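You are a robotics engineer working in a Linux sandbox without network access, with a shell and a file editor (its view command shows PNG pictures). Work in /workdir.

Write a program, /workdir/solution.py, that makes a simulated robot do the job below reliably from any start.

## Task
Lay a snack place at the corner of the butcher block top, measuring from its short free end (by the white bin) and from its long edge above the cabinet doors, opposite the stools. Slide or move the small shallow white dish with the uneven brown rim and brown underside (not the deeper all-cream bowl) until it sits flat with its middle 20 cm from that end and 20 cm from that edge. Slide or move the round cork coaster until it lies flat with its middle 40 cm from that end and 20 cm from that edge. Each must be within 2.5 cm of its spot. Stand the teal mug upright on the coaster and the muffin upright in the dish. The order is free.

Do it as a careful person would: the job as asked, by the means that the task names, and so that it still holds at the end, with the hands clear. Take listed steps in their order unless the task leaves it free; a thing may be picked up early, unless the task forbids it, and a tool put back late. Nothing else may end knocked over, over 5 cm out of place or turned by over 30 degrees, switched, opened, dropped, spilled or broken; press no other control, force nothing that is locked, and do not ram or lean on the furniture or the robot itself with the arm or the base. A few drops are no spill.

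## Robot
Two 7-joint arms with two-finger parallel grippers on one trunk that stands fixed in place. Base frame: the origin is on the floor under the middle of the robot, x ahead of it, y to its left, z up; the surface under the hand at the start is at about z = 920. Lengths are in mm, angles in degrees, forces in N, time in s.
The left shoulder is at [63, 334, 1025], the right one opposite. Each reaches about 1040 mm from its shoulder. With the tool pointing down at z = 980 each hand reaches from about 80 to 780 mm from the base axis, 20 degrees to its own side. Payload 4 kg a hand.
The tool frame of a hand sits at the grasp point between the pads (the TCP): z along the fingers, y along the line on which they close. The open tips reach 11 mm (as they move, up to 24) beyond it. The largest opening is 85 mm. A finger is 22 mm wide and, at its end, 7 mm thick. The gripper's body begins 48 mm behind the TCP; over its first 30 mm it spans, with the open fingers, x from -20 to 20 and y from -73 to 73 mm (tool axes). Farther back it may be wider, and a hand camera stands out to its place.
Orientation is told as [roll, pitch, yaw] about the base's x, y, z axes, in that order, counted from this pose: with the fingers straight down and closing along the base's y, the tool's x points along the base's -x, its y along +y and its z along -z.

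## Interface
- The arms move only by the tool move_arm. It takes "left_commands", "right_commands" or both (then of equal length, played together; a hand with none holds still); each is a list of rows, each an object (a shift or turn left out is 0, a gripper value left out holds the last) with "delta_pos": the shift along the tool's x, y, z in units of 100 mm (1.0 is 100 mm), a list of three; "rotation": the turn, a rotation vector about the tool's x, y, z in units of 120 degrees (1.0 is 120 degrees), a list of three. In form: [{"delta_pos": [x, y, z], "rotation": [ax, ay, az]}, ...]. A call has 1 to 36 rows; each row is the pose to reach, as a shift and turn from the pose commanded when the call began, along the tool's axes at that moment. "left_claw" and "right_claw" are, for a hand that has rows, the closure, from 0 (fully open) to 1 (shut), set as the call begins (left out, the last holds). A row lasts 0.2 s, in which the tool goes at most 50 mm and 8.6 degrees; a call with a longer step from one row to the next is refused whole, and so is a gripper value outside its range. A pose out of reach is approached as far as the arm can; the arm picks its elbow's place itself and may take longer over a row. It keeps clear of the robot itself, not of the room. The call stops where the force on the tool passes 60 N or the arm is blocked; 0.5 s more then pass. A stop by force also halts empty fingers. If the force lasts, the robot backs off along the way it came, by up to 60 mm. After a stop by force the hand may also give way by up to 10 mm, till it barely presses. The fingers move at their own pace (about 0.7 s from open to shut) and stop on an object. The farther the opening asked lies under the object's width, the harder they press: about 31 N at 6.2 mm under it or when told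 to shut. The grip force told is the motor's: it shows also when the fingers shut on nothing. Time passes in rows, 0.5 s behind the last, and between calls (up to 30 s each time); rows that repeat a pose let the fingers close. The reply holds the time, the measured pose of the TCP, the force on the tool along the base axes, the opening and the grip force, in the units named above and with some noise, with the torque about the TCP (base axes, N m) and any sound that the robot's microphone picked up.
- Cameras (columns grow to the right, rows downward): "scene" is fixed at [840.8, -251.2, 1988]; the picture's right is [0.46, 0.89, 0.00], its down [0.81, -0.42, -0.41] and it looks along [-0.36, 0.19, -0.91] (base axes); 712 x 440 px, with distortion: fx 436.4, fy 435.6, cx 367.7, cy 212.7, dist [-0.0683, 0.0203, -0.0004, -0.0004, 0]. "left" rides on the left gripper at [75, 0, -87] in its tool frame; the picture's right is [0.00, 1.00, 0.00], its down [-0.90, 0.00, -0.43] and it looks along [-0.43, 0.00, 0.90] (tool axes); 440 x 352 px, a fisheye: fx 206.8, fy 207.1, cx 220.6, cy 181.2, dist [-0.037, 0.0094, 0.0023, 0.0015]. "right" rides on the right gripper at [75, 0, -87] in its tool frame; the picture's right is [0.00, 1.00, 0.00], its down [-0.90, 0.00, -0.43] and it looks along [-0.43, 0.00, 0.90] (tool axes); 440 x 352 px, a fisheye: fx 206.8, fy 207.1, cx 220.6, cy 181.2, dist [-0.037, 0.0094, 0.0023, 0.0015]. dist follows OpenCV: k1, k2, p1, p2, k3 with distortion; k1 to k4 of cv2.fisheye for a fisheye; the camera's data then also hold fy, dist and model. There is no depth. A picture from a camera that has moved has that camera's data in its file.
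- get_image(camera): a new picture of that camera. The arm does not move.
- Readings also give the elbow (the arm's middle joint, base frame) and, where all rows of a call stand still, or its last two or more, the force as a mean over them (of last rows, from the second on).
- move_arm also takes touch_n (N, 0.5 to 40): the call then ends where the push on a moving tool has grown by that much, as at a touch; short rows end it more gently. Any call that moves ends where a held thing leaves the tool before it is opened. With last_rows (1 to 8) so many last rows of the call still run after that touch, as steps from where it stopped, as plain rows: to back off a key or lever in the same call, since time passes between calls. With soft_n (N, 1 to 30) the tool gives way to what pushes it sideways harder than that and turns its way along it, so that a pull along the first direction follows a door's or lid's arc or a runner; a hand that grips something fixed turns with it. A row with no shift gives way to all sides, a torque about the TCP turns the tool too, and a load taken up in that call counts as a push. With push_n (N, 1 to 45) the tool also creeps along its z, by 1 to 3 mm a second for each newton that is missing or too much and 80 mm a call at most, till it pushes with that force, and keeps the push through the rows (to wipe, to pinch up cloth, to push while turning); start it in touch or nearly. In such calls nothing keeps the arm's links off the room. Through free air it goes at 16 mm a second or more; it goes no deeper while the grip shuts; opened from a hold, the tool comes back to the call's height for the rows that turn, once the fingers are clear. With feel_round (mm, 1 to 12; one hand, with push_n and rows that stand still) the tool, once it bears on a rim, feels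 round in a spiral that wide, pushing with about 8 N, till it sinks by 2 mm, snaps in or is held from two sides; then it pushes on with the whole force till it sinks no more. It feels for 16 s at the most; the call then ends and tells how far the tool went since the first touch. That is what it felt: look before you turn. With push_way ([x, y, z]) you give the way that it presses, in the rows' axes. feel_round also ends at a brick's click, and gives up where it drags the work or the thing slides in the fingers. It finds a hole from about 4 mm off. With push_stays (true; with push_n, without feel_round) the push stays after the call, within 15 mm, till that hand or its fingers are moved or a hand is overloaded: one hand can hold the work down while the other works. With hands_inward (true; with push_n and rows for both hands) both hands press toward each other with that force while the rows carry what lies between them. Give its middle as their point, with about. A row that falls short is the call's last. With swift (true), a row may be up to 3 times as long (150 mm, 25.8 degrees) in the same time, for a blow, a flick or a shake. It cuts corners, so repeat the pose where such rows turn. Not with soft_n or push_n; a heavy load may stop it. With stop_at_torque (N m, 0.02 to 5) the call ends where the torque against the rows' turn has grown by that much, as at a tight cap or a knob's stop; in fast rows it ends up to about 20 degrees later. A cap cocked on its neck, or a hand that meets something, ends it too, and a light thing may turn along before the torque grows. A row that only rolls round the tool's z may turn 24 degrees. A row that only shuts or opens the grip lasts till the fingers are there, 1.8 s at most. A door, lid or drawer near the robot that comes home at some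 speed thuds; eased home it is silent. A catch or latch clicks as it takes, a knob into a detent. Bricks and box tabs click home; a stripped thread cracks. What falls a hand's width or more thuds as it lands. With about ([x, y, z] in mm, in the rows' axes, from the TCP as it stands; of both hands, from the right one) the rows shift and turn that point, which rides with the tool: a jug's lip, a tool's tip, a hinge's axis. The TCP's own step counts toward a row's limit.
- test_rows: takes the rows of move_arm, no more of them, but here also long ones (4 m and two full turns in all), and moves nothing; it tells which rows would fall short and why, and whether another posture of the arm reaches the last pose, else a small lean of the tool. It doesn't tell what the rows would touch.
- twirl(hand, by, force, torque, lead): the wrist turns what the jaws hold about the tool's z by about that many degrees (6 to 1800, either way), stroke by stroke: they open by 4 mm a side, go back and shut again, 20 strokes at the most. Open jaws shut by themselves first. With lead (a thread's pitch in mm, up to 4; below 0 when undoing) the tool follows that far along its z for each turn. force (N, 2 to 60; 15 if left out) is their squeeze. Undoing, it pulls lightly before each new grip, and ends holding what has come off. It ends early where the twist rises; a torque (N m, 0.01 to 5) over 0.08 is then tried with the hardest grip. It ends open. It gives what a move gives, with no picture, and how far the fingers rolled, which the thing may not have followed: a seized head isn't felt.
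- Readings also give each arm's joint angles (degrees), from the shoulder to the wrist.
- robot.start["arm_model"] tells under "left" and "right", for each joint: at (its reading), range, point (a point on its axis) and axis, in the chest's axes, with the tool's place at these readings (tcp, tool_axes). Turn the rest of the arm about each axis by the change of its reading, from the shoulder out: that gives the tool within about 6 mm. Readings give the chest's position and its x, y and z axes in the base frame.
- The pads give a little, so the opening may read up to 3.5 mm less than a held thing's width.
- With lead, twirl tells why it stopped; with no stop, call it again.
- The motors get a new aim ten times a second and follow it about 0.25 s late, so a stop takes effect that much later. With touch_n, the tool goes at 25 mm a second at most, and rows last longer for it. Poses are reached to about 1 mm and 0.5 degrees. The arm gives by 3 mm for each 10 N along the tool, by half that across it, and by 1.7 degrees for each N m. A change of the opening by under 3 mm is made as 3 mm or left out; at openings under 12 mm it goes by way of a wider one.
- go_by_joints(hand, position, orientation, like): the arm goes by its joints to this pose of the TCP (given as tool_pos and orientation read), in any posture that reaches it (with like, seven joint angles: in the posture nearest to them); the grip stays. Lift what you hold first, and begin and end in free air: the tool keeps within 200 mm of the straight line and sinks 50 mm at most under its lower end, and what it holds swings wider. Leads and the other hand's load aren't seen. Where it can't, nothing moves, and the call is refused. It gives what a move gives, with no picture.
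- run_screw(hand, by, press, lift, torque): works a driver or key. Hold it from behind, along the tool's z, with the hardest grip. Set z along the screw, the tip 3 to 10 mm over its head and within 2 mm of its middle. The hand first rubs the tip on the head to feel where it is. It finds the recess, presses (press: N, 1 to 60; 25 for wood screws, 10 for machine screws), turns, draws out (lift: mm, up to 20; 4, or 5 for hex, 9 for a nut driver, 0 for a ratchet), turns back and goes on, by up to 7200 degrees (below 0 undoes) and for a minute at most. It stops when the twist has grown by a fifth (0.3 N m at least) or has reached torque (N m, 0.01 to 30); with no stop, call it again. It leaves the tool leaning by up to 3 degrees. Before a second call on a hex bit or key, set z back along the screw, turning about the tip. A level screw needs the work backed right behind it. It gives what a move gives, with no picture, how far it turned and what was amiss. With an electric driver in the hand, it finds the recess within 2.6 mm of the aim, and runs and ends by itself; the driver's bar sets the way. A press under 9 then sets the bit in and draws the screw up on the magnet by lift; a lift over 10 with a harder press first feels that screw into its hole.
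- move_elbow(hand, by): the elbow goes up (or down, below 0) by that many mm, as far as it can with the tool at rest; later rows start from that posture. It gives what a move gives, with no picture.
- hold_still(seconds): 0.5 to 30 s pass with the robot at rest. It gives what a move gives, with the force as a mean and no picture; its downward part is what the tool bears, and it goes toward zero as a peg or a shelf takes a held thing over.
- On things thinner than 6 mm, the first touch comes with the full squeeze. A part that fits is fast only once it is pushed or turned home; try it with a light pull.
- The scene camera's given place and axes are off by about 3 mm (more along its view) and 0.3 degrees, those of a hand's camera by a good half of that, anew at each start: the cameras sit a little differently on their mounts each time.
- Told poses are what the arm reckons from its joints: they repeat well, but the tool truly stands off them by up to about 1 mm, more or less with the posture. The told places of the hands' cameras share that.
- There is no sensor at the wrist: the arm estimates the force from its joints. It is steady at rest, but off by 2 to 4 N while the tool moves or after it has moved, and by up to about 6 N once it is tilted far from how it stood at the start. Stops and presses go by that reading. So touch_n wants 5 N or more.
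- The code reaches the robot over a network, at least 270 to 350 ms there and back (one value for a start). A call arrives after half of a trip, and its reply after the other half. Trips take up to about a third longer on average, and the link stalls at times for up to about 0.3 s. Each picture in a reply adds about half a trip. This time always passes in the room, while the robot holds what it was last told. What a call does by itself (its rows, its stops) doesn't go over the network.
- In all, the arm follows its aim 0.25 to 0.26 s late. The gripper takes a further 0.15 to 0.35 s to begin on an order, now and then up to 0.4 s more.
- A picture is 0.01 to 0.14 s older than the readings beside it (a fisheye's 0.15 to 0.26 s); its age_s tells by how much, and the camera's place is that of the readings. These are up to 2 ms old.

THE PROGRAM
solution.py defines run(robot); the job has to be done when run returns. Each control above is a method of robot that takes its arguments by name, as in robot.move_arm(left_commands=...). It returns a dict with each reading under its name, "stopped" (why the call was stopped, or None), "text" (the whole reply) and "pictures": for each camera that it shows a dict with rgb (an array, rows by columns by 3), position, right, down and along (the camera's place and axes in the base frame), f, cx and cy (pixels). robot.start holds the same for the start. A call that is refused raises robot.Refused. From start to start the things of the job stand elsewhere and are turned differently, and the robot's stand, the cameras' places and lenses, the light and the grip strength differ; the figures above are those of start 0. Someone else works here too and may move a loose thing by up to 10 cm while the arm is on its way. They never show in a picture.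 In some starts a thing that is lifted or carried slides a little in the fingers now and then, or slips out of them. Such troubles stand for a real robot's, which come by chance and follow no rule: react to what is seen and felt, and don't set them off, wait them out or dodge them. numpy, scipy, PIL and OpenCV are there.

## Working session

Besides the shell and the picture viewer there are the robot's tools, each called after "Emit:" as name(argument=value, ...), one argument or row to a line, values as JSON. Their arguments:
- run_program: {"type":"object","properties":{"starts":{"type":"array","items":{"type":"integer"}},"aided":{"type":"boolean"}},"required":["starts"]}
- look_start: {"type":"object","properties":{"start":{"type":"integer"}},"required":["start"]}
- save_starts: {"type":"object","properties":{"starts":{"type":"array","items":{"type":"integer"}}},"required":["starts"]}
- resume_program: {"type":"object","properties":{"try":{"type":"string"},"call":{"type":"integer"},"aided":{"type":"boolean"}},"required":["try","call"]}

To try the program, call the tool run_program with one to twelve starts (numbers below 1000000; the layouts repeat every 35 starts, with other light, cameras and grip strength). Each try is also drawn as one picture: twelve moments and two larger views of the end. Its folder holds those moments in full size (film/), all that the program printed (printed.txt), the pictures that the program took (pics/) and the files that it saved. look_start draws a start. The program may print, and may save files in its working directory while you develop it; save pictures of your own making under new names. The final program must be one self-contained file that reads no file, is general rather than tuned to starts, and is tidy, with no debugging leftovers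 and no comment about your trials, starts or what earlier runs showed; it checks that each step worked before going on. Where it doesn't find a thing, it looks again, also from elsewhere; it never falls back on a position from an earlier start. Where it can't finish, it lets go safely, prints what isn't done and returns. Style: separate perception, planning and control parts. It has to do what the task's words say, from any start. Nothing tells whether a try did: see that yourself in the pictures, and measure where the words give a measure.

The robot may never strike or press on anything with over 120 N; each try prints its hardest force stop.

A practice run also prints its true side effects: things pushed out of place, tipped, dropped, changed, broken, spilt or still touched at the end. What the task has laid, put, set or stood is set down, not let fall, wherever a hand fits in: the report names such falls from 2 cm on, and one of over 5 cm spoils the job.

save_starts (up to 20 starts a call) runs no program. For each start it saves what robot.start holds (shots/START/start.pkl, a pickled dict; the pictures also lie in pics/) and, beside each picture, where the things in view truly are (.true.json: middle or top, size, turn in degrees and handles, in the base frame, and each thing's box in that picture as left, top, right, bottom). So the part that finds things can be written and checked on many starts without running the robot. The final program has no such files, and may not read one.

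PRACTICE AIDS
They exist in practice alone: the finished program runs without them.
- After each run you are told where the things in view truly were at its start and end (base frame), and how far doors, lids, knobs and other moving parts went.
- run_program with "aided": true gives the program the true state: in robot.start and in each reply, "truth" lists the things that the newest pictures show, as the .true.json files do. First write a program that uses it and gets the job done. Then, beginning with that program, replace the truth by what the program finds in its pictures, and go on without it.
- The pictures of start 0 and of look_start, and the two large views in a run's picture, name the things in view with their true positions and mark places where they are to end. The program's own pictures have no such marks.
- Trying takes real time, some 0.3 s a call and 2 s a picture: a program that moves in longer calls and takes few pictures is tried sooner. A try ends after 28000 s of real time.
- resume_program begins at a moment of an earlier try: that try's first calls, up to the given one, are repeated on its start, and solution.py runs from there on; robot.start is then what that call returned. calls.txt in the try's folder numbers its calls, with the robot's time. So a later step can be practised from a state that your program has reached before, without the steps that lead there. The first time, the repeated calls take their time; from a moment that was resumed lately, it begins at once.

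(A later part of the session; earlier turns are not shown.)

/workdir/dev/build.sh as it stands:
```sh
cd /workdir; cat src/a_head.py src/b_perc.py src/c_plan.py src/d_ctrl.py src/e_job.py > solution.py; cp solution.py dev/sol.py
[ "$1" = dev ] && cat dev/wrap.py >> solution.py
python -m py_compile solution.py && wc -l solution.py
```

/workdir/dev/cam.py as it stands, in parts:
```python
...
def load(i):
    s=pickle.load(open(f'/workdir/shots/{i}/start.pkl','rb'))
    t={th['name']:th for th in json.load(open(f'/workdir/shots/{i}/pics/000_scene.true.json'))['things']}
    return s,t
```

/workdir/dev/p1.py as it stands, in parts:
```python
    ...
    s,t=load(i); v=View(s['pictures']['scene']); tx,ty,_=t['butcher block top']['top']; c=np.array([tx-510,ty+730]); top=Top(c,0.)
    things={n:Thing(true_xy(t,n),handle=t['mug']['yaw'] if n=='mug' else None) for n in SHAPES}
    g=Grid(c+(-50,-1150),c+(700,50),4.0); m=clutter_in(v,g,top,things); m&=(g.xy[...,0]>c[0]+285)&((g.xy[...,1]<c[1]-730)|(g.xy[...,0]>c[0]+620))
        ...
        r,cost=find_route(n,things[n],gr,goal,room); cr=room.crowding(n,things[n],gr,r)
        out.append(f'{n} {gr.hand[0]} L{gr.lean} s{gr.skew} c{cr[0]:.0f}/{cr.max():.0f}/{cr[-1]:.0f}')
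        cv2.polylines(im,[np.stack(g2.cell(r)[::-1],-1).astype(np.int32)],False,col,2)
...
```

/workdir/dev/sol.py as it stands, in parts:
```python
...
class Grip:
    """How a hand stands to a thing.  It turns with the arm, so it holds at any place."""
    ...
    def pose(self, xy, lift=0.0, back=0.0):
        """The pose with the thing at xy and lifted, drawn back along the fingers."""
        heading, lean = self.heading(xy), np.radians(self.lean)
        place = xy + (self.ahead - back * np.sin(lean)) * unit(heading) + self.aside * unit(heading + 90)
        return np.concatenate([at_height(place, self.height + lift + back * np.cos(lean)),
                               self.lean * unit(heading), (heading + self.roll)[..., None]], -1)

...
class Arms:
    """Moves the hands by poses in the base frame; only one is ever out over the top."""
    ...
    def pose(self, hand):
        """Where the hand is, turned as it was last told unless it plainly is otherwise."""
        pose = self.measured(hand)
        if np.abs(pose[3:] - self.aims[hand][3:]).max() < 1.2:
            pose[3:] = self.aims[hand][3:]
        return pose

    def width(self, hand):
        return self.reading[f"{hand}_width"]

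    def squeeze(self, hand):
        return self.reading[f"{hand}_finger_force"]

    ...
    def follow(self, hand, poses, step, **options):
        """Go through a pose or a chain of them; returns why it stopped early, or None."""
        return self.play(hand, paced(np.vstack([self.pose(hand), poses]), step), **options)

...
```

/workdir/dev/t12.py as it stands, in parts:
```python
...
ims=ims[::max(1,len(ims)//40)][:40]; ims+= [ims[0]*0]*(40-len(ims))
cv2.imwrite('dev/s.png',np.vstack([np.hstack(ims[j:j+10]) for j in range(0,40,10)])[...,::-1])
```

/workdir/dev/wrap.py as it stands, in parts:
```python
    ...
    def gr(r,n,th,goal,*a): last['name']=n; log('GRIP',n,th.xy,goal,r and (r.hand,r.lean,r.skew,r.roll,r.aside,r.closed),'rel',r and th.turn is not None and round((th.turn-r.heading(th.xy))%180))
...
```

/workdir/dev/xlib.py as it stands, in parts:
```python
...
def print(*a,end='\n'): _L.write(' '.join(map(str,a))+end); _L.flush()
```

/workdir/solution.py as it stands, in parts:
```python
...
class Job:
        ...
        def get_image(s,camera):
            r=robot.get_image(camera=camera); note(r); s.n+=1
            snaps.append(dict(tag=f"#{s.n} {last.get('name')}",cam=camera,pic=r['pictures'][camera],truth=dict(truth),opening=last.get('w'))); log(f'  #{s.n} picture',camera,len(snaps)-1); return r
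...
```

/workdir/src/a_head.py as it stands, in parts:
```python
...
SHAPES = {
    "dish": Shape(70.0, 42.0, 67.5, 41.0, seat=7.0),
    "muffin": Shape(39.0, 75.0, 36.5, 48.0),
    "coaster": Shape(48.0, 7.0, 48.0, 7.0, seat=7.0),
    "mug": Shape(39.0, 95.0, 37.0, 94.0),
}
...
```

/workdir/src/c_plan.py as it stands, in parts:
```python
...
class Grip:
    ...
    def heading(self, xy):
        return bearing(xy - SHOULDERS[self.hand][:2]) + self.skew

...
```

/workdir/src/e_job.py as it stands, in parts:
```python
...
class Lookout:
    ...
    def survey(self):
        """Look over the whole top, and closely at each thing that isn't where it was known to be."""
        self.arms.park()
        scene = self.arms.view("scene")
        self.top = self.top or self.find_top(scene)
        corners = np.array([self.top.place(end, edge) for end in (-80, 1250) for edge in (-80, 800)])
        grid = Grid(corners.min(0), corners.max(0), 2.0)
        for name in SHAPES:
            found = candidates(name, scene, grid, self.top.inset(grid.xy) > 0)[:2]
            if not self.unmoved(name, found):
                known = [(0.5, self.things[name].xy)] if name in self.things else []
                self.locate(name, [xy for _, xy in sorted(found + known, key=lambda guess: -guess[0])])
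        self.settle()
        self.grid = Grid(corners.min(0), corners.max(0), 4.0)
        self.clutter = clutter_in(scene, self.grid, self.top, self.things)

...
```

```bash
cd /workdir && python - <<'EOF'
s=open('src/e_job.py').read()
s=s.replace('''        for name in SHAPES:
            found = candidates''','''        for name in ("dish", "muffin", "mug", "coaster"):
            found = candidates''')
open('src/e_job.py','w').write(s)
s=open('dev/p1.py').read()
s=s.replace("handle=t['mug']['yaw'] if n=='mug' else None","turn=t[n]['yaw'] if n in('mug','muffin') else None")
s=s.replace("c{cr[0]:.0f}","{'rel%d '%((t[n]['yaw']-gr.heading(things[n].xy))%180) if n=='muffin' else ''}c{cr[0]:.0f}").replace("out.append(f'{n} {gr.hand[0]}",'out.append(f"""{n[:4]} {gr.hand[0]}').replace("{cr[-1]:.0f}')",'{cr[-1]:.0f}""")')
open('dev/p1.py','w').write(s)
EOF
bash dev/build.sh dev; python dev/p1.py
```

```text
1267 solution.py
0 dish l L22 s0 c0/0/0 | muff r L24 s10 rel78 c0/0/0 | coas r L0 s0 c2/2/0 | mug r L0 s0 c0/0/0 2.3
1 dish l L22 s0 c0/0/0 | muff r L24 s20 rel78 c0/0/0 | coas r L0 s0 c3/3/0 | mug r L0 s0 c27/27/0 2.2
2 dish l L22 s0 c0/0/0 | muff r L36 s20 rel159 c0/0/0 | coas r L10 s45 c2/2/0 | mug r L8 s0 c0/0/0 2.0
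3 dish l L22 s0 c0/0/0 | muff r L48 s-10 rel154 c0/0/0 | coas r L10 s45 c2/2/0 | mug r L0 s0 c0/0/0 1.9
4 dish r L22 s0 c0/0/0 | muff r L18 s-20 rel81 c0/0/0 | coas r L0 s0 c2/2/0 | mug l L0 s0 c0/0/0 2.1
5 dish l L22 s0 c0/0/0 | muff r L24 s50 rel156 c0/0/0 | coas r L0 s45 c2/2/0 | mug r L0 s0 c0/0/0 2.1
6 dish l L22 s0 c0/0/0 | muff r L42 s-10 rel72 c0/0/0 | coas r L10 s0 c2/2/0 | mug r L8 s-30 c0/0/0 2.0
7 dish l L22 s0 c0/0/0 | muff r L30 s0 rel81 c0/0/0 | coas r L10 s45 c2/2/0 | mug l L0 s0 c0/0/0 2.1
8 dish r L22 s0 c0/0/0 | muff l L18 s20 rel159 c1/1/0 | coas r L0 s0 c1/1/0 | mug r L0 s0 c0/0/0 2.0
9 dish l L22 s0 c0/0/0 | muff r L18 s-30 rel73 c0/0/0 | coas r L0 s0 c2/2/0 | mug r L0 s0 c0/0/0 2.0
10 dish r L22 s0 c0/0/0 | muff r L18 s-10 rel74 c2/2/0 | coas r L0 s0 c2/2/0 | mug l L0 s0 c0/0/0 2.2
11 dish l L22 s0 c1/1/0 | muff r L30 s0 rel76 c0/0/0 | coas r L0 s45 c2/2/0 | mug r L0 s0 c2/2/0 2.2
12 dish l L22 s0 c0/0/0 | muff l L12 s30 rel157 c0/0/0 | coas r L0 s0 c2/2/0 | mug r L0 s0 c0/0/0 2.1
13 dish l L22 s0 c1/1/0 | muff r L24 s-10 rel154 c0/0/0 | coas r L0 s0 c2/2/0 | mug r L0 s0 c0/0/0 2.2
14 dish l L22 s0 c0/0/0 | muff l L12 s-10 rel80 c0/0/0 | coas r L10 s0 c2/2/0 | mug r L8 s0 c0/0/0 2.2
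15 dish l L22 s0 c0/0/0 | muff l L30 s0 rel154 c0/0/0 | coas r L0 s45 c2/2/0 | mug r L0 s0 c0/0/0 2.2
16 dish l L22 s0 c0/0/0 | muff r L42 s0 rel79 c1/1/0 | coas r L0 s45 c2/2/0 | mug r L0 s0 c0/0/0 1.9
17 dish l L22 s0 c0/0/0 | muff r L24 s20 rel158 c0/0/0 | coas r L0 s45 c2/2/0 | mug r L0 s0 c0/0/0 2.2
18 dish l L22 s0 c0/0/0 | muff r L24 s10 rel162 c0/0/0 | coas r L0 s45 c2/2/0 | mug r L0 s0 c0/0/0 2.1
19 dish l L22 s0 c0/0/0 | muff r L36 s10 rel84 c4/4/0 | coas r L0 s0 c2/2/0 | mug r L0 s0 c0/0/0 2.1
20 dish r L22 s0 c0/0/0 | muff r L18 s-30 rel80 c0/0/0 | coas r L0 s0 c2/2/0 | mug r L0 s0 c0/0/0 2.2
21 dish r L22 s0 c0/0/0 | muff r L12 s20 rel157 c0/0/0 | coas r L0 s45 c2/2/0 | mug l L0 s0 c4/4/0 2.2
22 dish l L22 s0 c0/0/0 | muff r L48 s0 rel72 c2/2/0 | coas r L10 s45 c2/2/0 | mug l L8 s0 c0/0/0 2.0
23 dish l L22 s0 c0/0/0 | muff r L36 s0 rel76 c2/2/0 | coas r L0 s45 c2/2/0 | mug r L0 s0 c2/2/0 2.2
24 dish l L22 s0 c0/0/0 | muff l L12 s10 rel83 c0/0/0 | coas r L0 s0 c2/2/0 | mug r L0 s0 c1/1/0 2.1
25 dish l L22 s0 c0/0/0 | muff l L18 s20 rel159 c0/0/0 | coas r L10 s0 c3/3/0 | mug r L8 s-30 c0/0/0 2.1
26 dish l L22 s0 c0/0/0 | muff r L24 s-20 rel160 c0/0/0 | coas r L10 s45 c2/2/0 | mug r L0 s0 c0/0/0 2.1
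27 dish l L22 s0 c0/0/0 | muff l L18 s0 rel159 c0/0/0 | coas r L10 s45 c2/2/0 | mug r L0 s0 c0/0/0 2.1
28 dish l L22 s0 c0/0/0 | muff r L12 s-10 rel72 c0/0/0 | coas r L0 s45 c2/2/0 | mug r L0 s-60 c1/1/0 2.1
29 dish r L22 s0 c0/0/0 | muff r L18 s-10 rel75 c0/0/0 | coas r L0 s0 c2/2/0 | mug l L0 s0 c0/0/0 2.3
30 dish l L22 s0 c0/0/0 | muff l L18 s-40 rel76 c0/0/0 | coas r L0 s0 c2/2/0 | mug r L0 s0 c0/0/0 2.2
31 dish l L22 s0 c0/0/0 | muff r L24 s10 rel158 c0/0/0 | coas r L0 s45 c2/2/0 | mug r L0 s0 c0/0/0 2.3
32 dish l L22 s0 c0/0/0 | muff r L24 s20 rel157 c0/0/0 | coas r L0 s0 c2/2/0 | mug l L0 s0 c0/0/0 2.3
33 dish l L22 s0 c0/0/0 | muff r L24 s-10 rel79 c1/1/0 | coas r L0 s0 c3/3/0 | mug r L0 s0 c0/0/0 2.1
34 dish l L22 s0 c0/0/0 | muff l L18 s10 rel162 c0/0/0 | coas r L0 s45 c2/2/0 | mug r L0 s0 c0/0/0 2.1
```

Emit:
run_program(
  starts=[1,8,3,22,43,19,5,28],
  aided=true,
)

```text
start 1: the program ran to its end; ended at 343 s after 172 calls; force stops 0; side effects: none; picture: runs/020_start1/film.png
truly, at the start (base frame, mm): game dish middle [496.0, 84.0, 941.0], turned 5.0 degrees; butcher block top top [780.0, -270.0, 920.0], turned 90.0 degrees; coaster middle [660.0, -250.0, 923.0], turned 90.0 degrees; mug middle [305.0, -419.0, 968.0], turned 85.0 degrees; muffin middle [814.0, -309.0, 957.0], turned 100.0 degrees; sponge middle [610.0, -340.0, 934.0]
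truly, at the end (base frame, mm): game dish middle [477.0, 259.0, 941.0], turned 23.0 degrees; butcher block top top [780.0, -270.0, 920.0], turned 90.0 degrees; coaster middle [470.0, 61.0, 923.0], turned 125.0 degrees; mug middle [457.0, 66.0, 975.0], turned 154.0 degrees; muffin middle [483.0, 259.0, 964.0], turned 154.0 degrees
The snack place is laid.

start 8: the program ran to its end; ended at 797 s after 446 calls; force stops 0; side effects: none; picture: runs/020_start8/film.png
truly, at the start (base frame, mm): game dish middle [532.0, 335.0, 941.0], turned -126.0 degrees; butcher block top top [680.0, -170.0, 920.0], turned 90.0 degrees; coaster middle [560.0, -150.0, 923.0], turned 90.0 degrees; mug middle [317.0, -350.0, 968.0], turned 112.0 degrees; muffin middle [734.0, 54.0, 957.0], turned -23.0 degrees; sponge middle [510.0, -240.0, 934.0]; spoon middle [621.0, -340.0, 923.0], turned 98.0 degrees
truly, at the end (base frame, mm): game dish middle [532.0, 335.0, 941.0], turned -126.0 degrees; butcher block top top [680.0, -170.0, 920.0], turned 90.0 degrees; coaster middle [560.0, -150.0, 923.0], turned 90.0 degrees; mug middle [317.0, -350.0, 968.0], turned 112.0 degrees; muffin middle [734.0, 54.0, 957.0], turned -23.0 degrees; jerky pouch middle [315.0, -1005.0, 1020.0], turned -180.0 degrees; mints pouch middle [300.0, -1050.0, 1017.0], turned -180.0 degrees; wooden catch-all bowl middle [315.0, -1050.0, 970.0], turned 90.0 degrees
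Looking afresh: the corner of the top wasn't found.
Looking afresh: the corner of the top wasn't found.
Looking afresh: the corner of the top wasn't found.
Looking afresh: the corner of the top wasn't found.
Looking afresh: the corner of the top wasn't found.
Looking afresh: the corner of the top wasn't found.
Looking afresh: the corner of the top wasn't found.
Looking afresh: the corner of the top wasn't found.
Looking afresh: the corner of the top wasn't found.
Looking afresh: the corner of the top wasn't found.
Looking afresh: the corner of the top wasn't found.
Looking afresh: the corner of the top wasn't found.
Looking afresh: the corner of the top wasn't found.
Looking afresh: the corner of the top wasn't found.
Looking afresh: the corner of the top wasn't found.
Looking afresh: the corner of the top wasn't found.
Looking afresh: the corner of the top wasn't found.
Looking afresh: the corner of the top wasn't found.
Looking afresh: the corner of the top wasn't found.
Looking afresh: the corner of the top wasn't found.
Not done: the dish on its spot; the muffin upright in the dish; the coaster on its spot; the mug upright on th

start 3: the program ran to its end; ended at 300 s after 148 calls; force stops 0; side effects: none; picture: runs/020_start3/film.png
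truly, at the start (base frame, mm): game dish middle [584.0, 72.0, 941.0], turned -64.0 degrees; butcher block top top [830.0, -320.0, 920.0], turned 90.0 degrees; coaster middle [710.0, -300.0, 923.0], turned 90.0 degrees; mug middle [514.0, -499.0, 968.0], turned 87.0 degrees; muffin middle [875.0, 34.0, 957.0], turned -11.0 degrees; sponge middle [660.0, -390.0, 934.0]
truly, at the end (base frame, mm): game dish middle [523.0, 206.0, 941.0], turned -54.0 degrees; butcher block top top [830.0, -320.0, 920.0], turned 90.0 degrees; coaster middle [521.0, 7.0, 923.0], turned 123.0 degrees; mug middle [507.0, 18.0, 975.0], turned 142.0 degrees; muffin middle [527.0, 209.0, 964.0], turned 15.0 degrees
The snack place is laid.

start 22: the program ran to its end; ended at 333 s after 161 calls; force stops 0; side effects: none; picture: runs/020_start22/film.png
truly, at the start (base frame, mm): game dish middle [554.0, 18.0, 941.0], turned -8.0 degrees; butcher block top top [830.0, -220.0, 920.0], turned 90.0 degrees; coaster middle [710.0, -200.0, 923.0], turned 90.0 degrees; mug middle [520.0, -152.0, 968.0], turned -52.0 degrees; muffin middle [906.0, 17.0, 957.0], turned 95.0 degrees; sponge middle [660.0, -290.0, 934.0]
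truly, at the end (base frame, mm): game dish middle [526.0, 310.0, 941.0], turned 10.0 degrees; butcher block top top [830.0, -220.0, 920.0], turned 90.0 degrees; coaster middle [525.0, 106.0, 923.0], turned 121.0 degrees; mug middle [546.0, 95.0, 975.0], turned -36.0 degrees; muffin middle [533.0, 315.0, 964.0], turned 127.0 degrees
Looking afresh: the dish is no longer where it was seen.
The snack place is laid.

start 43: the program ran to its end; ended at 327 s after 162 calls; force stops 0; side effects: none; picture: runs/020_start43/film.png
truly, at the start (base frame, mm): game dish middle [532.0, 335.0, 941.0], turned -126.0 degrees; butcher block top top [680.0, -170.0, 920.0], turned 90.0 degrees; coaster middle [560.0, -150.0, 923.0], turned 90.0 degrees; mug middle [317.0, -350.0, 968.0], turned 112.0 degrees; muffin middle [734.0, 54.0, 957.0], turned -23.0 degrees; sponge middle [510.0, -240.0, 934.0]; spoon middle [621.0, -340.0, 923.0], turned 98.0 degrees
truly, at the end (base frame, mm): game dish middle [373.0, 362.0, 941.0], turned -117.0 degrees; butcher block top top [680.0, -170.0, 920.0], turned 90.0 degrees; coaster middle [367.0, 159.0, 923.0], turned 125.0 degrees; mug middle [353.0, 161.0, 975.0], turned 176.0 degrees; muffin middle [376.0, 363.0, 964.0], turned 6.0 degrees; jerky pouch middle [315.0, -1005.0, 1020.0], turned -180.0 degrees; mints pouch middle [300.0, -1050.0, 1017.0], turned -180.0 degrees; wooden catch-all bowl middle [315.0, -1050.0, 970.0], turned 90.0 degrees
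The snack place is laid.

start 19: the program ran to its end; ended at 835 s after 447 calls; force stops 0; side effects: muffin tipped; picture: runs/020_start19/film.png
truly, at the start (base frame, mm): game dish middle [642.0, 87.0, 941.0], turned 96.0 degrees; butcher block top top [780.0, -270.0, 920.0], turned 90.0 degrees; coaster middle [660.0, -250.0, 923.0], turned 90.0 degrees; mug middle [413.0, -458.0, 968.0], turned 9.0 degrees; muffin middle [847.0, -18.0, 957.0], turned -64.0 degrees; sponge middle [610.0, -340.0, 934.0]; spoon middle [721.0, -440.0, 923.0], turned 98.0 degrees
truly, at the end (base frame, mm): game dish middle [475.0, 255.0, 941.0], turned 106.0 degrees; butcher block top top [780.0, -270.0, 920.0], turned 90.0 degrees; coaster middle [472.0, 54.0, 923.0], turned 125.0 degrees; mug middle [480.0, 70.0, 975.0], turned 69.0 degrees; muffin middle [575.0, 153.0, 954.0], turned -88.0 degrees
Looking afresh: the muffin shifted in the fingers.
Looking afresh: the muffin is no longer where it was seen.
Not done: the muffin upright in the dish.

start 5: the program ran to its end; ended at 340 s after 167 calls; force stops 0; side effects: none; picture: runs/020_start5/film.png
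truly, at the start (base frame, mm): game dish middle [648.0, 146.0, 941.0], turned 63.0 degrees; butcher block top top [780.0, -320.0, 920.0], turned 90.0 degrees; coaster middle [660.0, -300.0, 923.0], turned 90.0 degrees; mug middle [475.0, -267.0, 968.0], turned 96.0 degrees; muffin middle [782.0, -313.0, 957.0], turned 28.0 degrees; sponge middle [610.0, -390.0, 934.0]
truly, at the end (base frame, mm): game dish middle [476.0, 206.0, 941.0], turned 62.0 degrees; butcher block top top [780.0, -320.0, 920.0], turned 90.0 degrees; coaster middle [473.0, 4.0, 923.0], turned 126.0 degrees; mug middle [462.0, 16.0, 975.0], turned 129.0 degrees; muffin middle [478.0, 206.0, 964.0], turned 83.0 degrees
Looking afresh: the muffin is no longer where it was seen.
The snack place is laid.

start 28: the program ran to its end; ended at 296 s after 142 calls; force stops 0; side effects: none; picture: runs/020_start28/film.png
truly, at the start (base frame, mm): game dish middle [578.0, 124.0, 941.0], turned 123.0 degrees; butcher block top top [680.0, -370.0, 920.0], turned 90.0 degrees; coaster middle [560.0, -350.0, 923.0], turned 90.0 degrees; mug middle [239.0, -374.0, 968.0], turned -79.0 degrees; muffin middle [519.0, -224.0, 957.0], turned 76.0 degrees; sponge middle [510.0, -440.0, 934.0]; spoon middle [621.0, -540.0, 923.0], turned 98.0 degrees
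truly, at the end (base frame, mm): game dish middle [374.0, 157.0, 941.0], turned 114.0 degrees; butcher block top top [680.0, -370.0, 920.0], turned 90.0 degrees; coaster middle [374.0, -45.0, 923.0], turned 134.0 degrees; mug middle [391.0, -50.0, 975.0], turned -26.0 degrees; muffin middle [378.0, 158.0, 964.0], turned 118.0 degrees; bowl middle [600.0, -680.0, 951.0], turned 90.0 degrees
The snack place is laid.
```

```bash
cd /workdir && head -24 runs/020_start8/log.txt | cut -c1-220; echo; grep -n -A22 'GRIP muffin' runs/020_start19/log.txt | grep -v cand | cut -c1-230 | head -70; grep -h -E 'REFUSED|SHORT' runs/020_*/log.txt | cut -c1-250 | head
```

```text
  #1 t=4.4 left joints [425.0, 488.4, 1184.6] off 0.4 [-24, 12, -1, 67, 0, 101, 85] like [-23, 12, 0, 68, 0, 101, 84] 
  #2 t=9.7 left joints [241.5, 736.5, 1190.1] off 0.7 [-65, 19, 2, 56, -1, 104, 1] like [-66, 19, 0, 57, 0, 104, 0] 
  #3 t=10.7 left rows=1 {'left_claw': 0.0} [242.1, 735.5, 1189.8] F [-1.9, 0.5, 1.2] w 85.1 0.0 j3 2    
  #4 t=15.1 right joints [498.9, -451.6, 1155.2] off 0.6 [-16, 20, 0, 62, 0, 98, 77] like [-15, 19, 0, 63, 0, 98, 76] 
  #5 t=19.9 right joints [241.6, -736.3, 1190.0] off 0.5 [-65, 20, 2, 56, 0, 104, 0] like [-66, 19, 0, 57, 0, 104, 0] 
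  #6 t=20.9 right rows=1 {'right_claw': 0.0} [241.9, -736.1, 1189.9] F [1.9, -0.3, 0.3] w 85.1 0.1 j3 2    
  #7 picture scene 0
top (Top(corner=array([172. , 557.3]), turn=-0.5), np.float64(304.8217404385409))
  #8 t=25.0 left joints [267.0, 396.3, 1177.6] off 0.6 [-17, -19, 1, 98, 0, 93, 1] like [-17, -19, 0, 98, 0, 93, 0] 
  #9 t=26.0 left rows=1 {'left_claw': 0.0} [267.3, 396.6, 1177.5] F [0.3, 1.5, 0.6] w 85.1 0.1 j3 1    
  #10 picture left 1
top (Top(corner=array([173.1, 564.3]), turn=-1.0), np.float64(114.7240624187721))
  #11 t=29.9 left joints [330.4, 293.0, 1172.4] off 0.6 [8, -16, 1, 98, 0, 84, 1] like [9, -16, 0, 98, 0, 84, 0] 
  #12 t=30.9 left rows=1 {'left_claw': 0.0} [331.5, 293.6, 1172.6] F [-0.9, 1.9, -0.4] w 85.1 0.0 j3 1    
  #13 picture left 2
top (Top(corner=array([175.1, 563.8]), turn=-0.5), np.float64(168.2179800826642))
  #14 t=34.9 left joints [270.5, 403.1, 1177.5] off 0.7 [-17, -18, 2, 97, 0, 93, 1] like [-18, -18, 0, 97, 0, 93, 0] 
  #15 t=35.9 left rows=1 {'left_claw': 0.0} [270.9, 401.5, 1177.2] F [0.5, 2.1, 1.8] w 85.1 0.0 j3 1    
  #16 picture left 3
top (Top(corner=array([172.1, 562.8]), turn=-0.5), np.float64(117.53186742961408))
  #17 t=39.2 left joints [335.9, 458.1, 1171.7] off 0.6 [-25, -11, 0, 95, 0, 82, 1] like [-24, -12, 0, 95, 0, 83, 0] 
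  #18 t=40.2 left rows=1 {'left_claw': 0.0} [335.6, 457.7, 1172.9] F [1.3, 1.8, 0.2] w 85.1 0.0 j3 0    
  #19 picture left 4
top (Top(corner=array([172.8, 566.6]), turn=-1.0), np.float64(195.1594513894783))

85:GRIP muffin [849.9 -15.4] [477.9 254.6] ('right', 42, 10, 180.0, 0.0, 62.3) rel 84
86-  #50 t=111.5 right joints [602.8, -574.8, 1136.9] off 1.0 [-28, 25, -2, 61, -4, 74, 8] like [-24, 24, 0, 62, 0, 74, 5] 
87-  #51 t=115.0 right joints [766.2, -68.6, 1080.0] off 0.7 [11, 36, -9, 65, -8, 39, 20] like [21, 35, 0, 66, 0, 38, 11] 
88-  #52 t=116.0 right rows=1 {'right_claw': 0.0} [766.0, -67.3, 1080.3] F [-0.6, -0.5, 2.4] w 85.2 0.1 j3 -9 | muffin [847. -18.] z957.0 tilt0 yaw-64.0   
89-  #53 picture right 10
91-sight muffin [848.9 -15.4] err [1.9 2.6] floor 0.0 turn 296.0 -64.0
92-  #54 t=118.8 right rows=7 {} [814.8, -37.5, 1013.7] F [-1.5, 0.5, 1.9] w 85.2 0.0 j3 -8 | muffin [847. -18.] z957.0 tilt0 yaw-64.0   
93-  #55 picture right 11
95-sight muffin [847.9 -15.4] err [0.9 2.6] floor 0.0 turn 296.0 -64.0
96-  #56 t=120.4 right rows=1 {} [817.9, -33.8, 1009.4] F [-2.1, 0.4, 2.5] w 85.2 0.1 j3 -8 | muffin [847. -18.] z957.0 tilt0 yaw-64.0   
97-  #57 t=123.5 right rows=8 {'touch_n': 8} [848.6, -14.9, 969.4] F [-1.8, 0.1, 1.9] w 85.2 0.0 j3 -7 | muffin [847. -18.] z957.0 tilt0 yaw-64.0   
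98-  #58 t=125.1 right rows=1 {'right_claw': 0.27} [848.5, -15.5, 971.9] F [-2.5, -0.4, 3.7] w 63.6 3.7 j3 -7 | muffin [848. -16.] z957.0 tilt0 yaw-66.0   
99-  #59 t=126.3 right rows=2 {} [848.5, -15.5, 971.8] F [-2.3, -0.3, 3.8] w 63.6 3.4 j3 -7 | muffin [848. -16.] z957.0 tilt0 yaw-66.0   
100-  #60 picture right 12
101-  #61 t=128.4 right rows=3 {} [847.3, -15.5, 979.1] F [-0.2, 0.2, -1.0] w 63.6 3.2 j3 -7 | muffin [846. -16.] z965.0 tilt0 yaw-66.0   
102-  #62 picture right 13
103-SHIFT 0.4
104-  #63 t=133.3 right rows=18 {} [577.1, 146.2, 984.1] F [0.4, 0.0, 4.1] w 62.8 1.9 j3 -14 | muffin [585. 151.] z963.0 tilt44 yaw-64.0   
105-  #64 picture right 14
106-SHIFT inf
107-  #65 picture right 15
--
471:GRIP muffin [556.9 163.6] [477.9 254.6] ('left', 12, 20, 180.0, 0.0, 63.5) rel False
472-  #328 t=628.3 left joints [533.4, 163.7, 1079.9] off 0.6 [23, 18, 2, 80, 4, 71, -24] like [20, 18, 0, 80, 0, 71, -21] 
473-  #329 t=629.3 left rows=1 {'left_claw': 0.0} [533.4, 163.6, 1080.2] F [-0.2, 0.8, 1.1] w 85.2 0.0 j3 2 | muffin [575. 153.] z954.0 tilt70 yaw-88.0   
474-  #330 picture left 73
476-  #331 t=630.8 left rows=1 {'left_claw': 0.0} [533.4, 163.6, 1080.1] F [-0.2, 0.7, 1.2] w 85.2 0.0 j3 2 | muffin [575. 153.] z954.0 tilt70 yaw-88.0   
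477-PRINT Looking afresh: the muffin is no longer where it was seen.
478-  #332 t=633.9 left joints [500.6, 508.2, 1133.8] off 1.4 [-20, 18, 1, 69, 2, 87, -11] like [-22, 18, 0, 70, 0, 87, -11] 
479-  #333 t=637.7 left joints [242.2, 735.5, 1189.6] off 0.7 [-65, 19, 2, 57, -1, 104, 1] like [-66, 19, 0, 57, 0, 104, 0] 
480-  #334 t=638.7 left rows=1 {'left_claw': 0.0} [242.4, 736.3, 1189.9] F [-0.1, 0.2, 0.6] w 85.2 0.1 j3 2 | muffin [575. 153.] z954.0 tilt70 yaw-88.0   
481-  #335 picture scene 74
484-  #336 t=643.2 right joints [590.4, -404.2, 1180.9] off 0.6 [-8, 22, 0, 56, 0, 88, 0] like [-8, 21, 0, 57, 0, 88, 0] 
485-  #337 t=644.2 right rows=1 {'right_claw': 0.0} [590.3, -404.5, 1182.4] F [-1.2, -0.6, -1.4] w 85.2 0.1 j3 0 | muffin [575. 153.] z954.0 tilt70 yaw-88.0   
486-  #338 picture right 75
488-sight muffin [ 632.9 -419.4] err [  57.9 -572.4] floor 0.0 turn None -88.0
490-  #339 t=648.5 right joints [242.1, -736.2, 1190.1] off 0.3 [-65, 20, 2, 56, -1, 105, 1] like [-66, 19, 0, 57, 0, 104, 0] 
491-  #340 t=649.5 right rows=1 {'right_claw': 0.0} [242.6, -736.1, 1189.9] F [0.3, 2.2, 0.4] w 85.2 0.0 j3 2 | muffin [575. 153.] z954.0 tilt70 yaw-88.0   
492-  #341 t=653.0 left joints [474.3, 523.8, 1185.6] off 0.6 [-25, 16, 0, 63, 0, 95, 0] like [-25, 15, 0, 64, 0, 95, 0] 
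493-  #342 t=656.0 left joints [502.5, 179.8, 1181.1] off 0.5 [18, 11, -1, 71, 0, 84, 0] like [19, 11, 0, 71, 0, 84, 0] 
```

```bash
cd /workdir && cat > dev/show.py <<'EOF'
import sys,pickle,cv2,numpy as np
ims=[]
for a in sys.argv[1:]:
    run,idx=a.split(':'); S=pickle.load(open(f'runs/{run}/snaps.pkl','rb'))
    for i in idx.split(','):
        im=np.asarray(S[int(i)]['pic']['rgb']).astype(np.uint8); im=cv2.resize(im,(int(im.shape[1]*352/im.shape[0]),352))
        im=np.ascontiguousarray(im); cv2.putText(im,f'{run[4:]}:{i}',(4,16),0,.55,(255,0,255),2); ims.append(im)
rows=[[]]
for im in ims:
    if sum(x.shape[1] for x in rows[-1])+im.shape[1]>1460: rows.append([])
    rows[-1].append(im)
rows=[np.hstack(r) for r in rows]; W=max(r.shape[1] for r in rows)
cv2.imwrite('dev/s.png',np.vstack([np.pad(r,((0,0),(0,W-r.shape[1]),(0,0))) for r in rows])[...,::-1])
EOF
python dev/show.py 020_start8:1,2,4 020_start19:12,14,16; for s in 1 3 22 43 5 28; do echo == $s; awk '/GRIP muffin/{f=1} /GRIP (coaster|dish|mug)/{f=0} f' runs/020_start$s/log.txt | grep -E 'GRIP|SHIFT|rows=' | sed -E 's/ +/ /g; s/F \[[^]]*\]//; s/j3 -?[0-9]+//; s/\| muffin//' | awk '/right_claw.: 0.2|left_claw.: 0.2/{g=1} /GRIP/{print} g' | head -16 | cut -c1-150; done
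```

```text
== 1
GRIP muffin [ 816.7 -309.5] [480.9 257.7] ('right', 24, 20, 180.0, 0.0, 62.3) rel 78
 #58 t=123.4 right rows=1 {'right_claw': 0.27} [814.1, -309.6, 972.9]  w 60.8 24.1   [ 815. -309.] z958.0 tilt0 yaw101.0 
 #59 t=124.3 right rows=2 {} [814.5, -309.7, 969.7]  w 63.1 2.7   [ 815. -309.] z958.0 tilt0 yaw101.0 STOP stopped in row 2 (right hand): the held thi
 #60 t=125.6 right rows=2 {} [814.6, -309.7, 969.5]  w 63.1 2.1   [ 815. -309.] z958.0 tilt0 yaw101.0 
 #61 t=127.5 right rows=1 {'right_claw': 0.3} [814.6, -309.8, 969.7]  w 59.7 4.1   [ 816. -309.] z958.0 tilt0 yaw101.0 
 #62 t=128.7 right rows=2 {} [814.6, -309.8, 969.7]  w 59.7 4.4   [ 816. -309.] z958.0 tilt0 yaw101.0 
 #64 t=130.7 right rows=3 {} [814.0, -309.7, 981.9]  w 59.7 3.5   [ 815. -309.] z970.0 tilt0 yaw101.0 
SHIFT 0.3
 #66 t=137.6 right rows=28 {} [570.0, 132.3, 981.5]  w 59.7 3.5   [570. 134.] z969.0 tilt0 yaw141.0 
SHIFT 0.3
 #68 t=139.7 right rows=4 {} [567.9, 130.7, 1020.4]  w 59.7 3.6   [568. 133.] z1008.0 tilt0 yaw141.0 
SHIFT 0.2
 #70 t=143.0 right rows=9 {} [481.5, 258.1, 1019.0]  w 59.7 3.7   [481. 260.] z1007.0 tilt0 yaw154.0 
SHIFT 0.4
 #72 t=145.8 right rows=8 {} [482.2, 258.3, 978.0]  w 59.7 3.8   [482. 260.] z966.0 tilt0 yaw154.0 
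 #73 t=147.2 right rows=1 {'right_claw': 0.0} [482.1, 258.4, 978.4]  w 85.1 0.1   [483. 259.] z964.0 tilt0 yaw154.0 
== 3
GRIP muffin [872.5 36. ] [524.7 207.2] ('right', 48, -10, 180.0, 0.0, 64.7) rel 153
 #57 t=121.5 right rows=1 {'right_claw': 0.24} [875.4, 34.7, 973.2]  w 67.3 5.6   [877. 35.] z958.0 tilt0 yaw-11.0 
 #58 t=122.7 right rows=2 {} [875.4, 34.7, 973.2]  w 67.3 5.5   [877. 35.] z958.0 tilt0 yaw-11.0 
 #60 t=124.8 right rows=3 {} [877.8, 35.0, 978.8]  w 67.3 5.1   [879. 35.] z963.0 tilt0 yaw-11.0 
SHIFT 0.2
 #62 t=128.9 right rows=14 {} [661.9, 139.3, 982.2]  w 67.3 4.9   [663. 140.] z967.0 tilt0 yaw3.0 
SHIFT 0.2
 #65 t=131.8 right rows=4 {} [662.4, 139.7, 1020.0]  w 67.3 4.9   [664. 140.] z1004.0 tilt0 yaw3.0 
SHIFT 0.2
 #67 t=134.9 right rows=9 {} [525.0, 206.8, 1019.7]  w 67.3 5.1   [527. 208.] z1004.0 tilt1 yaw14.0 
SHIFT 0.9
 #69 t=138.0 right rows=8 {} [525.4, 207.8, 979.9]  w 67.3 5.3   [527. 209.] z965.0 tilt0 yaw15.0 
 #70 t=139.4 right rows=1 {'right_claw': 0.0} [525.6, 207.7, 977.8]  w 85.1 0.1   [527. 209.] z964.0 tilt0 yaw15.0 
 #71 t=142.0 right rows=9 {} [438.0, 135.2, 1079.9]  w 85.1 0.0   [527. 209.] z964.0 tilt0 yaw15.0 
 #74 t=151.4 right rows=1 {'right_claw': 0.0} [242.2, -735.9, 1190.3]  w 85.1 0.1   [527. 209.] z964.0 tilt0 yaw15.0 
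 #77 t=158.0 left rows=1 {'left_claw': 0.0} [472.7, 221.4, 1181.7]  w 85.1 0.1   [527. 209.] z964.0 tilt0 yaw15.0 
== 22
GRIP muffin [907.7 18. ] [529.9 311.2] ('right', 54, -10, 180.0, 0.0, 62.3) rel 83
 #72 t=161.4 right rows=1 {'right_claw': 0.27} [902.0, 18.0, 972.0]  w 63.6 3.8   [907. 19.] z958.0 tilt0 yaw95.0 
 #73 t=162.8 right rows=2 {} [902.0, 18.0, 971.9]  w 63.6 3.7   [907. 19.] z957.0 tilt0 yaw95.0 
 #75 t=164.9 right rows=3 {} [903.0, 18.5, 980.2]  w 63.6 2.2   [908. 19.] z966.0 tilt0 yaw95.0 
SHIFT 0.1
 #77 t=169.9 right rows=18 {} [648.0, 217.6, 982.5]  w 63.6 2.8   [652. 221.] z968.0 tilt0 yaw116.0 
SHIFT 0.2
 #80 t=172.8 right rows=4 {} [649.0, 218.3, 1020.0]  w 63.6 2.1   [653. 221.] z1005.0 tilt0 yaw116.0 
SHIFT 0.1
 #82 t=175.9 right rows=9 {} [529.3, 310.9, 1020.2]  w 63.6 2.8   [533. 315.] z1006.0 tilt0 yaw127.0 
SHIFT 0.5
 #84 t=178.9 right rows=8 {} [529.3, 311.7, 979.1]  w 63.6 3.4   [533. 315.] z965.0 tilt0 yaw127.0 
 #85 t=180.4 right rows=1 {'right_claw': 0.0} [529.3, 311.4, 977.5]  w 85.1 0.2   [533. 315.] z964.0 tilt0 yaw127.0 
 #86 t=183.4 right rows=10 {} [427.8, 213.3, 1079.7]  w 85.1 0.2   [533. 315.] z964.0 tilt0 yaw127.0 
 #89 t=193.3 right rows=1 {'right_claw': 0.0} [242.3, -736.2, 1189.8]  w 85.1 0.1   [533. 315.] z964.0 tilt0 yaw127.0 
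 #92 t=199.8 left rows=1 {'left_claw': 0.0} [477.3, 313.8, 1181.3]  w 85.1 0.0   [533. 315.] z964.0 tilt0 yaw127.0 
== 43
GRIP muffin [735.1 53.4] [375.3 362.6] ('left', 18, 20, 180.0, 0.0, 64.7) rel 159
 #55 t=121.3 left rows=1 {'left_claw': 0.24} [734.4, 54.1, 972.1]  w 66.8 5.3   [735. 55.] z957.0 tilt0 yaw-22.0 
 #56 t=122.5 left rows=2 {} [734.3, 54.1, 971.9]  w 66.0 4.7   [735. 55.] z957.0 tilt0 yaw-22.0 
 #58 t=124.4 left rows=3 {} [733.8, 54.3, 979.8]  w 66.0 3.9   [734. 55.] z965.0 tilt0 yaw-22.0 
SHIFT 0.5
 #60 t=129.4 left rows=18 {} [486.9, 266.4, 982.1]  w 66.0 4.1   [487. 267.] z968.0 tilt0 yaw-8.0 
SHIFT 0.6
 #63 t=132.2 left rows=4 {} [487.3, 266.5, 1020.0]  w 66.0 4.1   [487. 267.] z1006.0 tilt0 yaw-8.0 
SHIFT 0.6
 #65 t=135.2 left rows=8 {} [375.1, 363.3, 1019.4]  w 66.0 3.7   [375. 364.] z1005.0 tilt0 yaw6.0 
SHIFT 0.9
 #67 t=138.2 left rows=8 {} [376.0, 362.6, 978.6]  w 66.0 4.7   [376. 363.] z964.0 tilt0 yaw6.0 
 #68 t=139.7 left rows=1 {'left_claw': 0.0} [375.8, 362.5, 978.6]  w 85.2 0.0   [376. 363.] z964.0 tilt0 yaw6.0 
 #69 t=141.8 left rows=6 {} [345.7, 347.9, 1079.9]  w 85.2 0.1   [376. 363.] z964.0 tilt0 yaw6.0 
 #71 t=145.8 left rows=1 {'left_claw': 0.0} [323.1, 357.3, 1181.4]  w 85.2 0.0   [376. 363.] z964.0 tilt0 yaw6.0 
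 #74 t=151.3 left rows=1 {'left_claw': 0.0} [242.5, 734.7, 1190.1]  w 85.2 0.0   [376. 363.] z964.0 tilt0 yaw6.0 
== 5
GRIP muffin [ 780.8 -314.5] [478. 204.7] ('right', 24, -50, 180.0, 0.0, 62.3) rel 76
GRIP muffin [ 785.8 -365.5] [478. 204.7] ('right', 24, -50, 180.0, 0.0, 62.3) rel 80
 #71 t=148.2 right rows=1 {'right_claw': 0.27} [785.7, -364.8, 971.5]  w 63.7 3.7   [ 787. -364.] z957.0 tilt0 yaw28.0 
 #72 t=149.5 right rows=2 {} [785.6, -364.7, 970.0]  w 63.3 3.5   [ 787. -364.] z957.0 tilt0 yaw28.0 
 #74 t=151.4 right rows=3 {} [786.0, -365.7, 981.7]  w 63.3 2.8   [ 788. -365.] z969.0 tilt0 yaw28.0 
SHIFT 0.1
 #76 t=158.3 right rows=28 {} [560.4, 70.5, 982.2]  w 63.3 2.8   [562. 72.] z970.0 tilt0 yaw69.0 
SHIFT 0.3
 #79 t=161.1 right rows=4 {} [560.4, 70.1, 1020.0]  w 63.3 3.1   [561. 71.] z1007.0 tilt0 yaw69.0 
SHIFT 0.2
 #81 t=164.2 right rows=9 {} [477.1, 204.5, 1019.3]  w 63.3 3.3   [478. 206.] z1006.0 tilt0 yaw83.0 
SHIFT 0.4
 #83 t=167.1 right rows=8 {} [477.7, 204.4, 977.6]  w 63.3 2.4   [479. 206.] z965.0 tilt0 yaw83.0 
 #84 t=168.6 right rows=1 {'right_claw': 0.0} [477.7, 204.5, 978.1]  w 84.7 0.1   [478. 206.] z964.0 tilt0 yaw83.0 
 #85 t=170.8 right rows=7 {} [431.9, 202.5, 1080.5]  w 84.7 0.2   [478. 206.] z964.0 tilt0 yaw83.0 
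 #88 t=179.6 right rows=1 {'right_claw': 0.0} [242.0, -735.3, 1189.6]  w 84.7 0.1   [478. 206.] z964.0 tilt0 yaw83.0 
== 28
GRIP muffin [ 520.4 -221.6] [379.4 159.4] ('right', 12, -20, 180.0, 0.0, 62.3) rel 82
 #57 t=127.5 right rows=1 {'right_claw': 0.27} [521.3, -223.7, 971.4]  w 63.7 4.2   [ 519. -223.] z957.0 tilt0 yaw75.0 
 #58 t=128.8 right rows=2 {} [521.3, -223.7, 970.6]  w 63.7 4.4   [ 519. -223.] z957.0 tilt0 yaw75.0 
 #60 t=130.7 right rows=3 {} [520.8, -223.9, 980.5]  w 63.7 2.9   [ 519. -224.] z967.0 tilt0 yaw74.0 
SHIFT 0.4
 #62 t=134.9 right rows=14 {} [432.4, 17.9, 982.3]  w 63.7 3.3   [431. 17.] z969.0 tilt0 yaw105.0 
SHIFT 0.1
 #64 t=137.2 right rows=4 {} [431.7, 17.3, 1020.7]  w 63.7 3.2   [430. 17.] z1007.0 tilt0 yaw105.0 
SHIFT 0.2
 #66 t=140.3 right rows=9 {} [379.2, 159.8, 1019.4]  w 63.7 3.1   [378. 159.] z1006.0 tilt0 yaw118.0 
SHIFT 0.5
 #68 t=143.2 right rows=8 {} [379.6, 159.4, 977.9]  w 63.7 3.0   [378. 158.] z965.0 tilt0 yaw118.0 
 #69 t=144.7 right rows=1 {'right_claw': 0.0} [379.5, 159.3, 978.0]  w 85.0 0.0   [378. 158.] z964.0 tilt0 yaw118.0 
 #70 t=146.8 right rows=6 {} [362.2, 146.0, 1080.5]  w 85.0 0.0   [378. 158.] z964.0 tilt0 yaw118.0 
 #73 t=155.1 right rows=1 {'right_claw': 0.0} [242.0, -735.8, 1189.7]  w 85.0 0.0   [378. 158.] z964.0 tilt0 yaw118.0 
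 #76 t=162.3 left rows=1 {'left_claw': 0.0} [332.8, 185.1, 1180.7]  w 85.0 0.1   [378. 158.] z964.0 tilt0 yaw118.0 
```

View /workdir/dev/s.png

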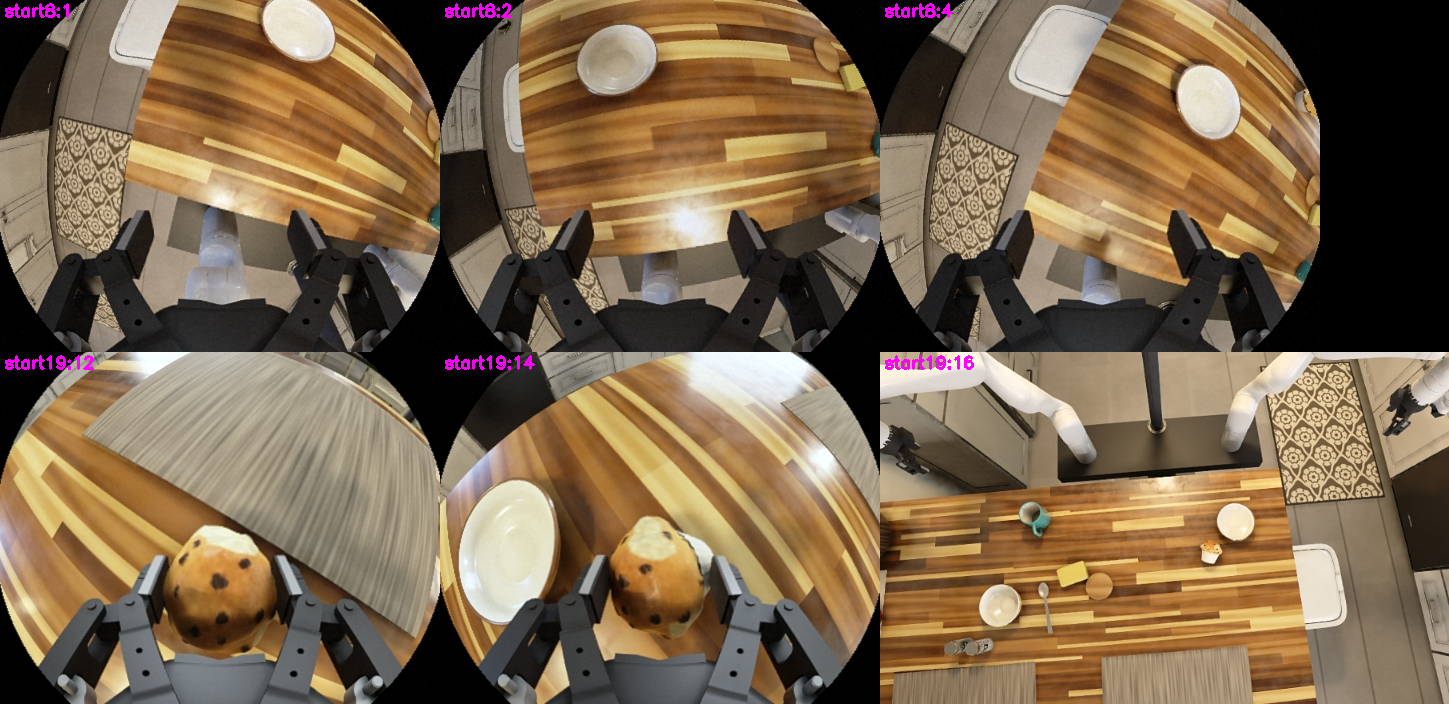

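```bash
cd /workdir && sed -n 58,66p runs/020_start19/calls.txt | cut -c1-160; cat > dev/e8.py <<'EOF'

def run(robot):
    a=Arms(robot); g=Grip('right',50,42,10,closed=62.3); hand='right'
    def st(tag):
        t=[t for t in (lambda x:x['things'] if isinstance(x,dict) else x)(a.reading['truth']) if t['name']=='muffin'][0]
        p=np.array(a.reading['right_tool_pos']); print(a.reading['time_s'],p.round(),(np.array(t['centre'])-p).round(),t['tilt'],t['yaw'],a.width(hand),a.squeeze(hand),(a.reading['stopped'] or '')[:30])
    p0=np.array([847.9,-15.4]); p1=np.array([577.1,146.2])
    for k in range(1,13):
        a.follow(hand,g.pose(p0+(p1-p0)*k/12,12),26); st(k)
EOF
cp dev/sol.py solution.py; cat dev/e8.py >> solution.py
```

```text
58 125.1 s move_arm
59 126.3 s move_arm
60 126.6 s get_image
61 128.4 s move_arm
62 128.7 s get_image
63 133.3 s move_arm
64 133.6 s get_image
65 134.1 s get_image
66 135.8 s move_arm
```

Emit:
resume_program(
  try="020_start19",
  call=62,
  aided=true,
)

```text
start 19: the program ran to its end; ended at 145 s after 12 calls; force stops 0; side effects: muffin is still touched; picture: runs/021_start19/film.png
truly, at the start (base frame, mm): game dish middle [642.0, 87.0, 941.0], turned 96.0 degrees; butcher block top top [780.0, -270.0, 920.0], turned 90.0 degrees; coaster middle [660.0, -250.0, 923.0], turned 90.0 degrees; mug middle [413.0, -458.0, 968.0], turned 9.0 degrees; muffin middle [847.0, -18.0, 957.0], turned -64.0 degrees; sponge middle [610.0, -340.0, 934.0]; spoon middle [721.0, -440.0, 923.0], turned 98.0 degrees
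truly, at the end (base frame, mm): game dish middle [475.0, 255.0, 941.0], turned 106.0 degrees; butcher block top top [780.0, -270.0, 920.0], turned 90.0 degrees; coaster middle [660.0, -250.0, 923.0], turned 90.0 degrees; mug middle [413.0, -458.0, 968.0], turned 9.0 degrees; muffin middle [582.0, 146.0, 964.0], turned -49.0 degrees
130.2 [825.  -2. 982.] [ -1.  -1. -14.] 1 -64.0 63.6 2.9 
131.6 [803.  11. 982.] [ -1.  -0. -15.] 1 -63.0 63.6 3.2 
132.8 [780.  26. 982.] [ -1.  -1. -14.] 1 -62.0 63.6 3.4 
134.0 [758.  38. 982.] [ -1.  -1. -15.] 1 -60.0 63.6 2.9 
135.2 [735.  52. 982.] [ -1.  -1. -15.] 1 -58.0 63.6 3.1 
136.6 [713.  65. 983.] [  4.   0. -19.] 24 -56.0 62.4 2.8 stopped in row 2 (right hand):
137.8 [690.  79. 983.] [  5.  -1. -19.] 25 -55.0 62.4 2.1 
139.1 [668.  93. 982.] [  4.   0. -18.] 29 -56.0 62.4 2.3 
140.3 [645. 105. 981.] [  4.   0. -17.] 31 -55.0 62.4 2.5 
142.3 [622. 120. 982.] [  4.  -0. -18.] 30 -53.0 62.4 1.5 
143.5 [600. 133. 982.] [  4.   0. -18.] 30 -51.0 61.9 2.1 
144.7 [578. 146. 982.] [  4.   1. -18.] 30 -49.0 62.4 2.3
```

```bash
cd /workdir && cat > dev/e8.py <<'EOF'

def run(robot):
    a=Arms(robot); g=Grip('right',50,42,10,closed=62.3); hand='right'
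    def st(tag):
        t=[t for t in (lambda x:x['things'] if isinstance(x,dict) else x)(a.reading['truth']) if t['name']=='muffin'][0]
        p=np.array(a.reading['right_tool_pos']); print(a.reading['time_s'],p.round(),(np.array(t['centre'])-p).round(),t['tilt'],t['yaw'],a.width(hand),a.squeeze(hand),(a.reading['stopped'] or '')[:30])
    p0=np.array([847.9,-15.4]); p1=np.array([577.1,146.2])
    a.follow(hand,g.pose(p0,35),14); st(0)
    for k in range(1,13):
        a.follow(hand,g.pose(p0+(p1-p0)*k/12,35),26); st(k)
    for k in range(1,5):
        a.follow(hand,g.pose(p1+(p0-p1)*(k%2),35),26); st(k)
    robot.get_image(camera='right')
EOF
cp dev/sol.py solution.py; cat dev/e8.py >> solution.py
```

```text
(no output)
```

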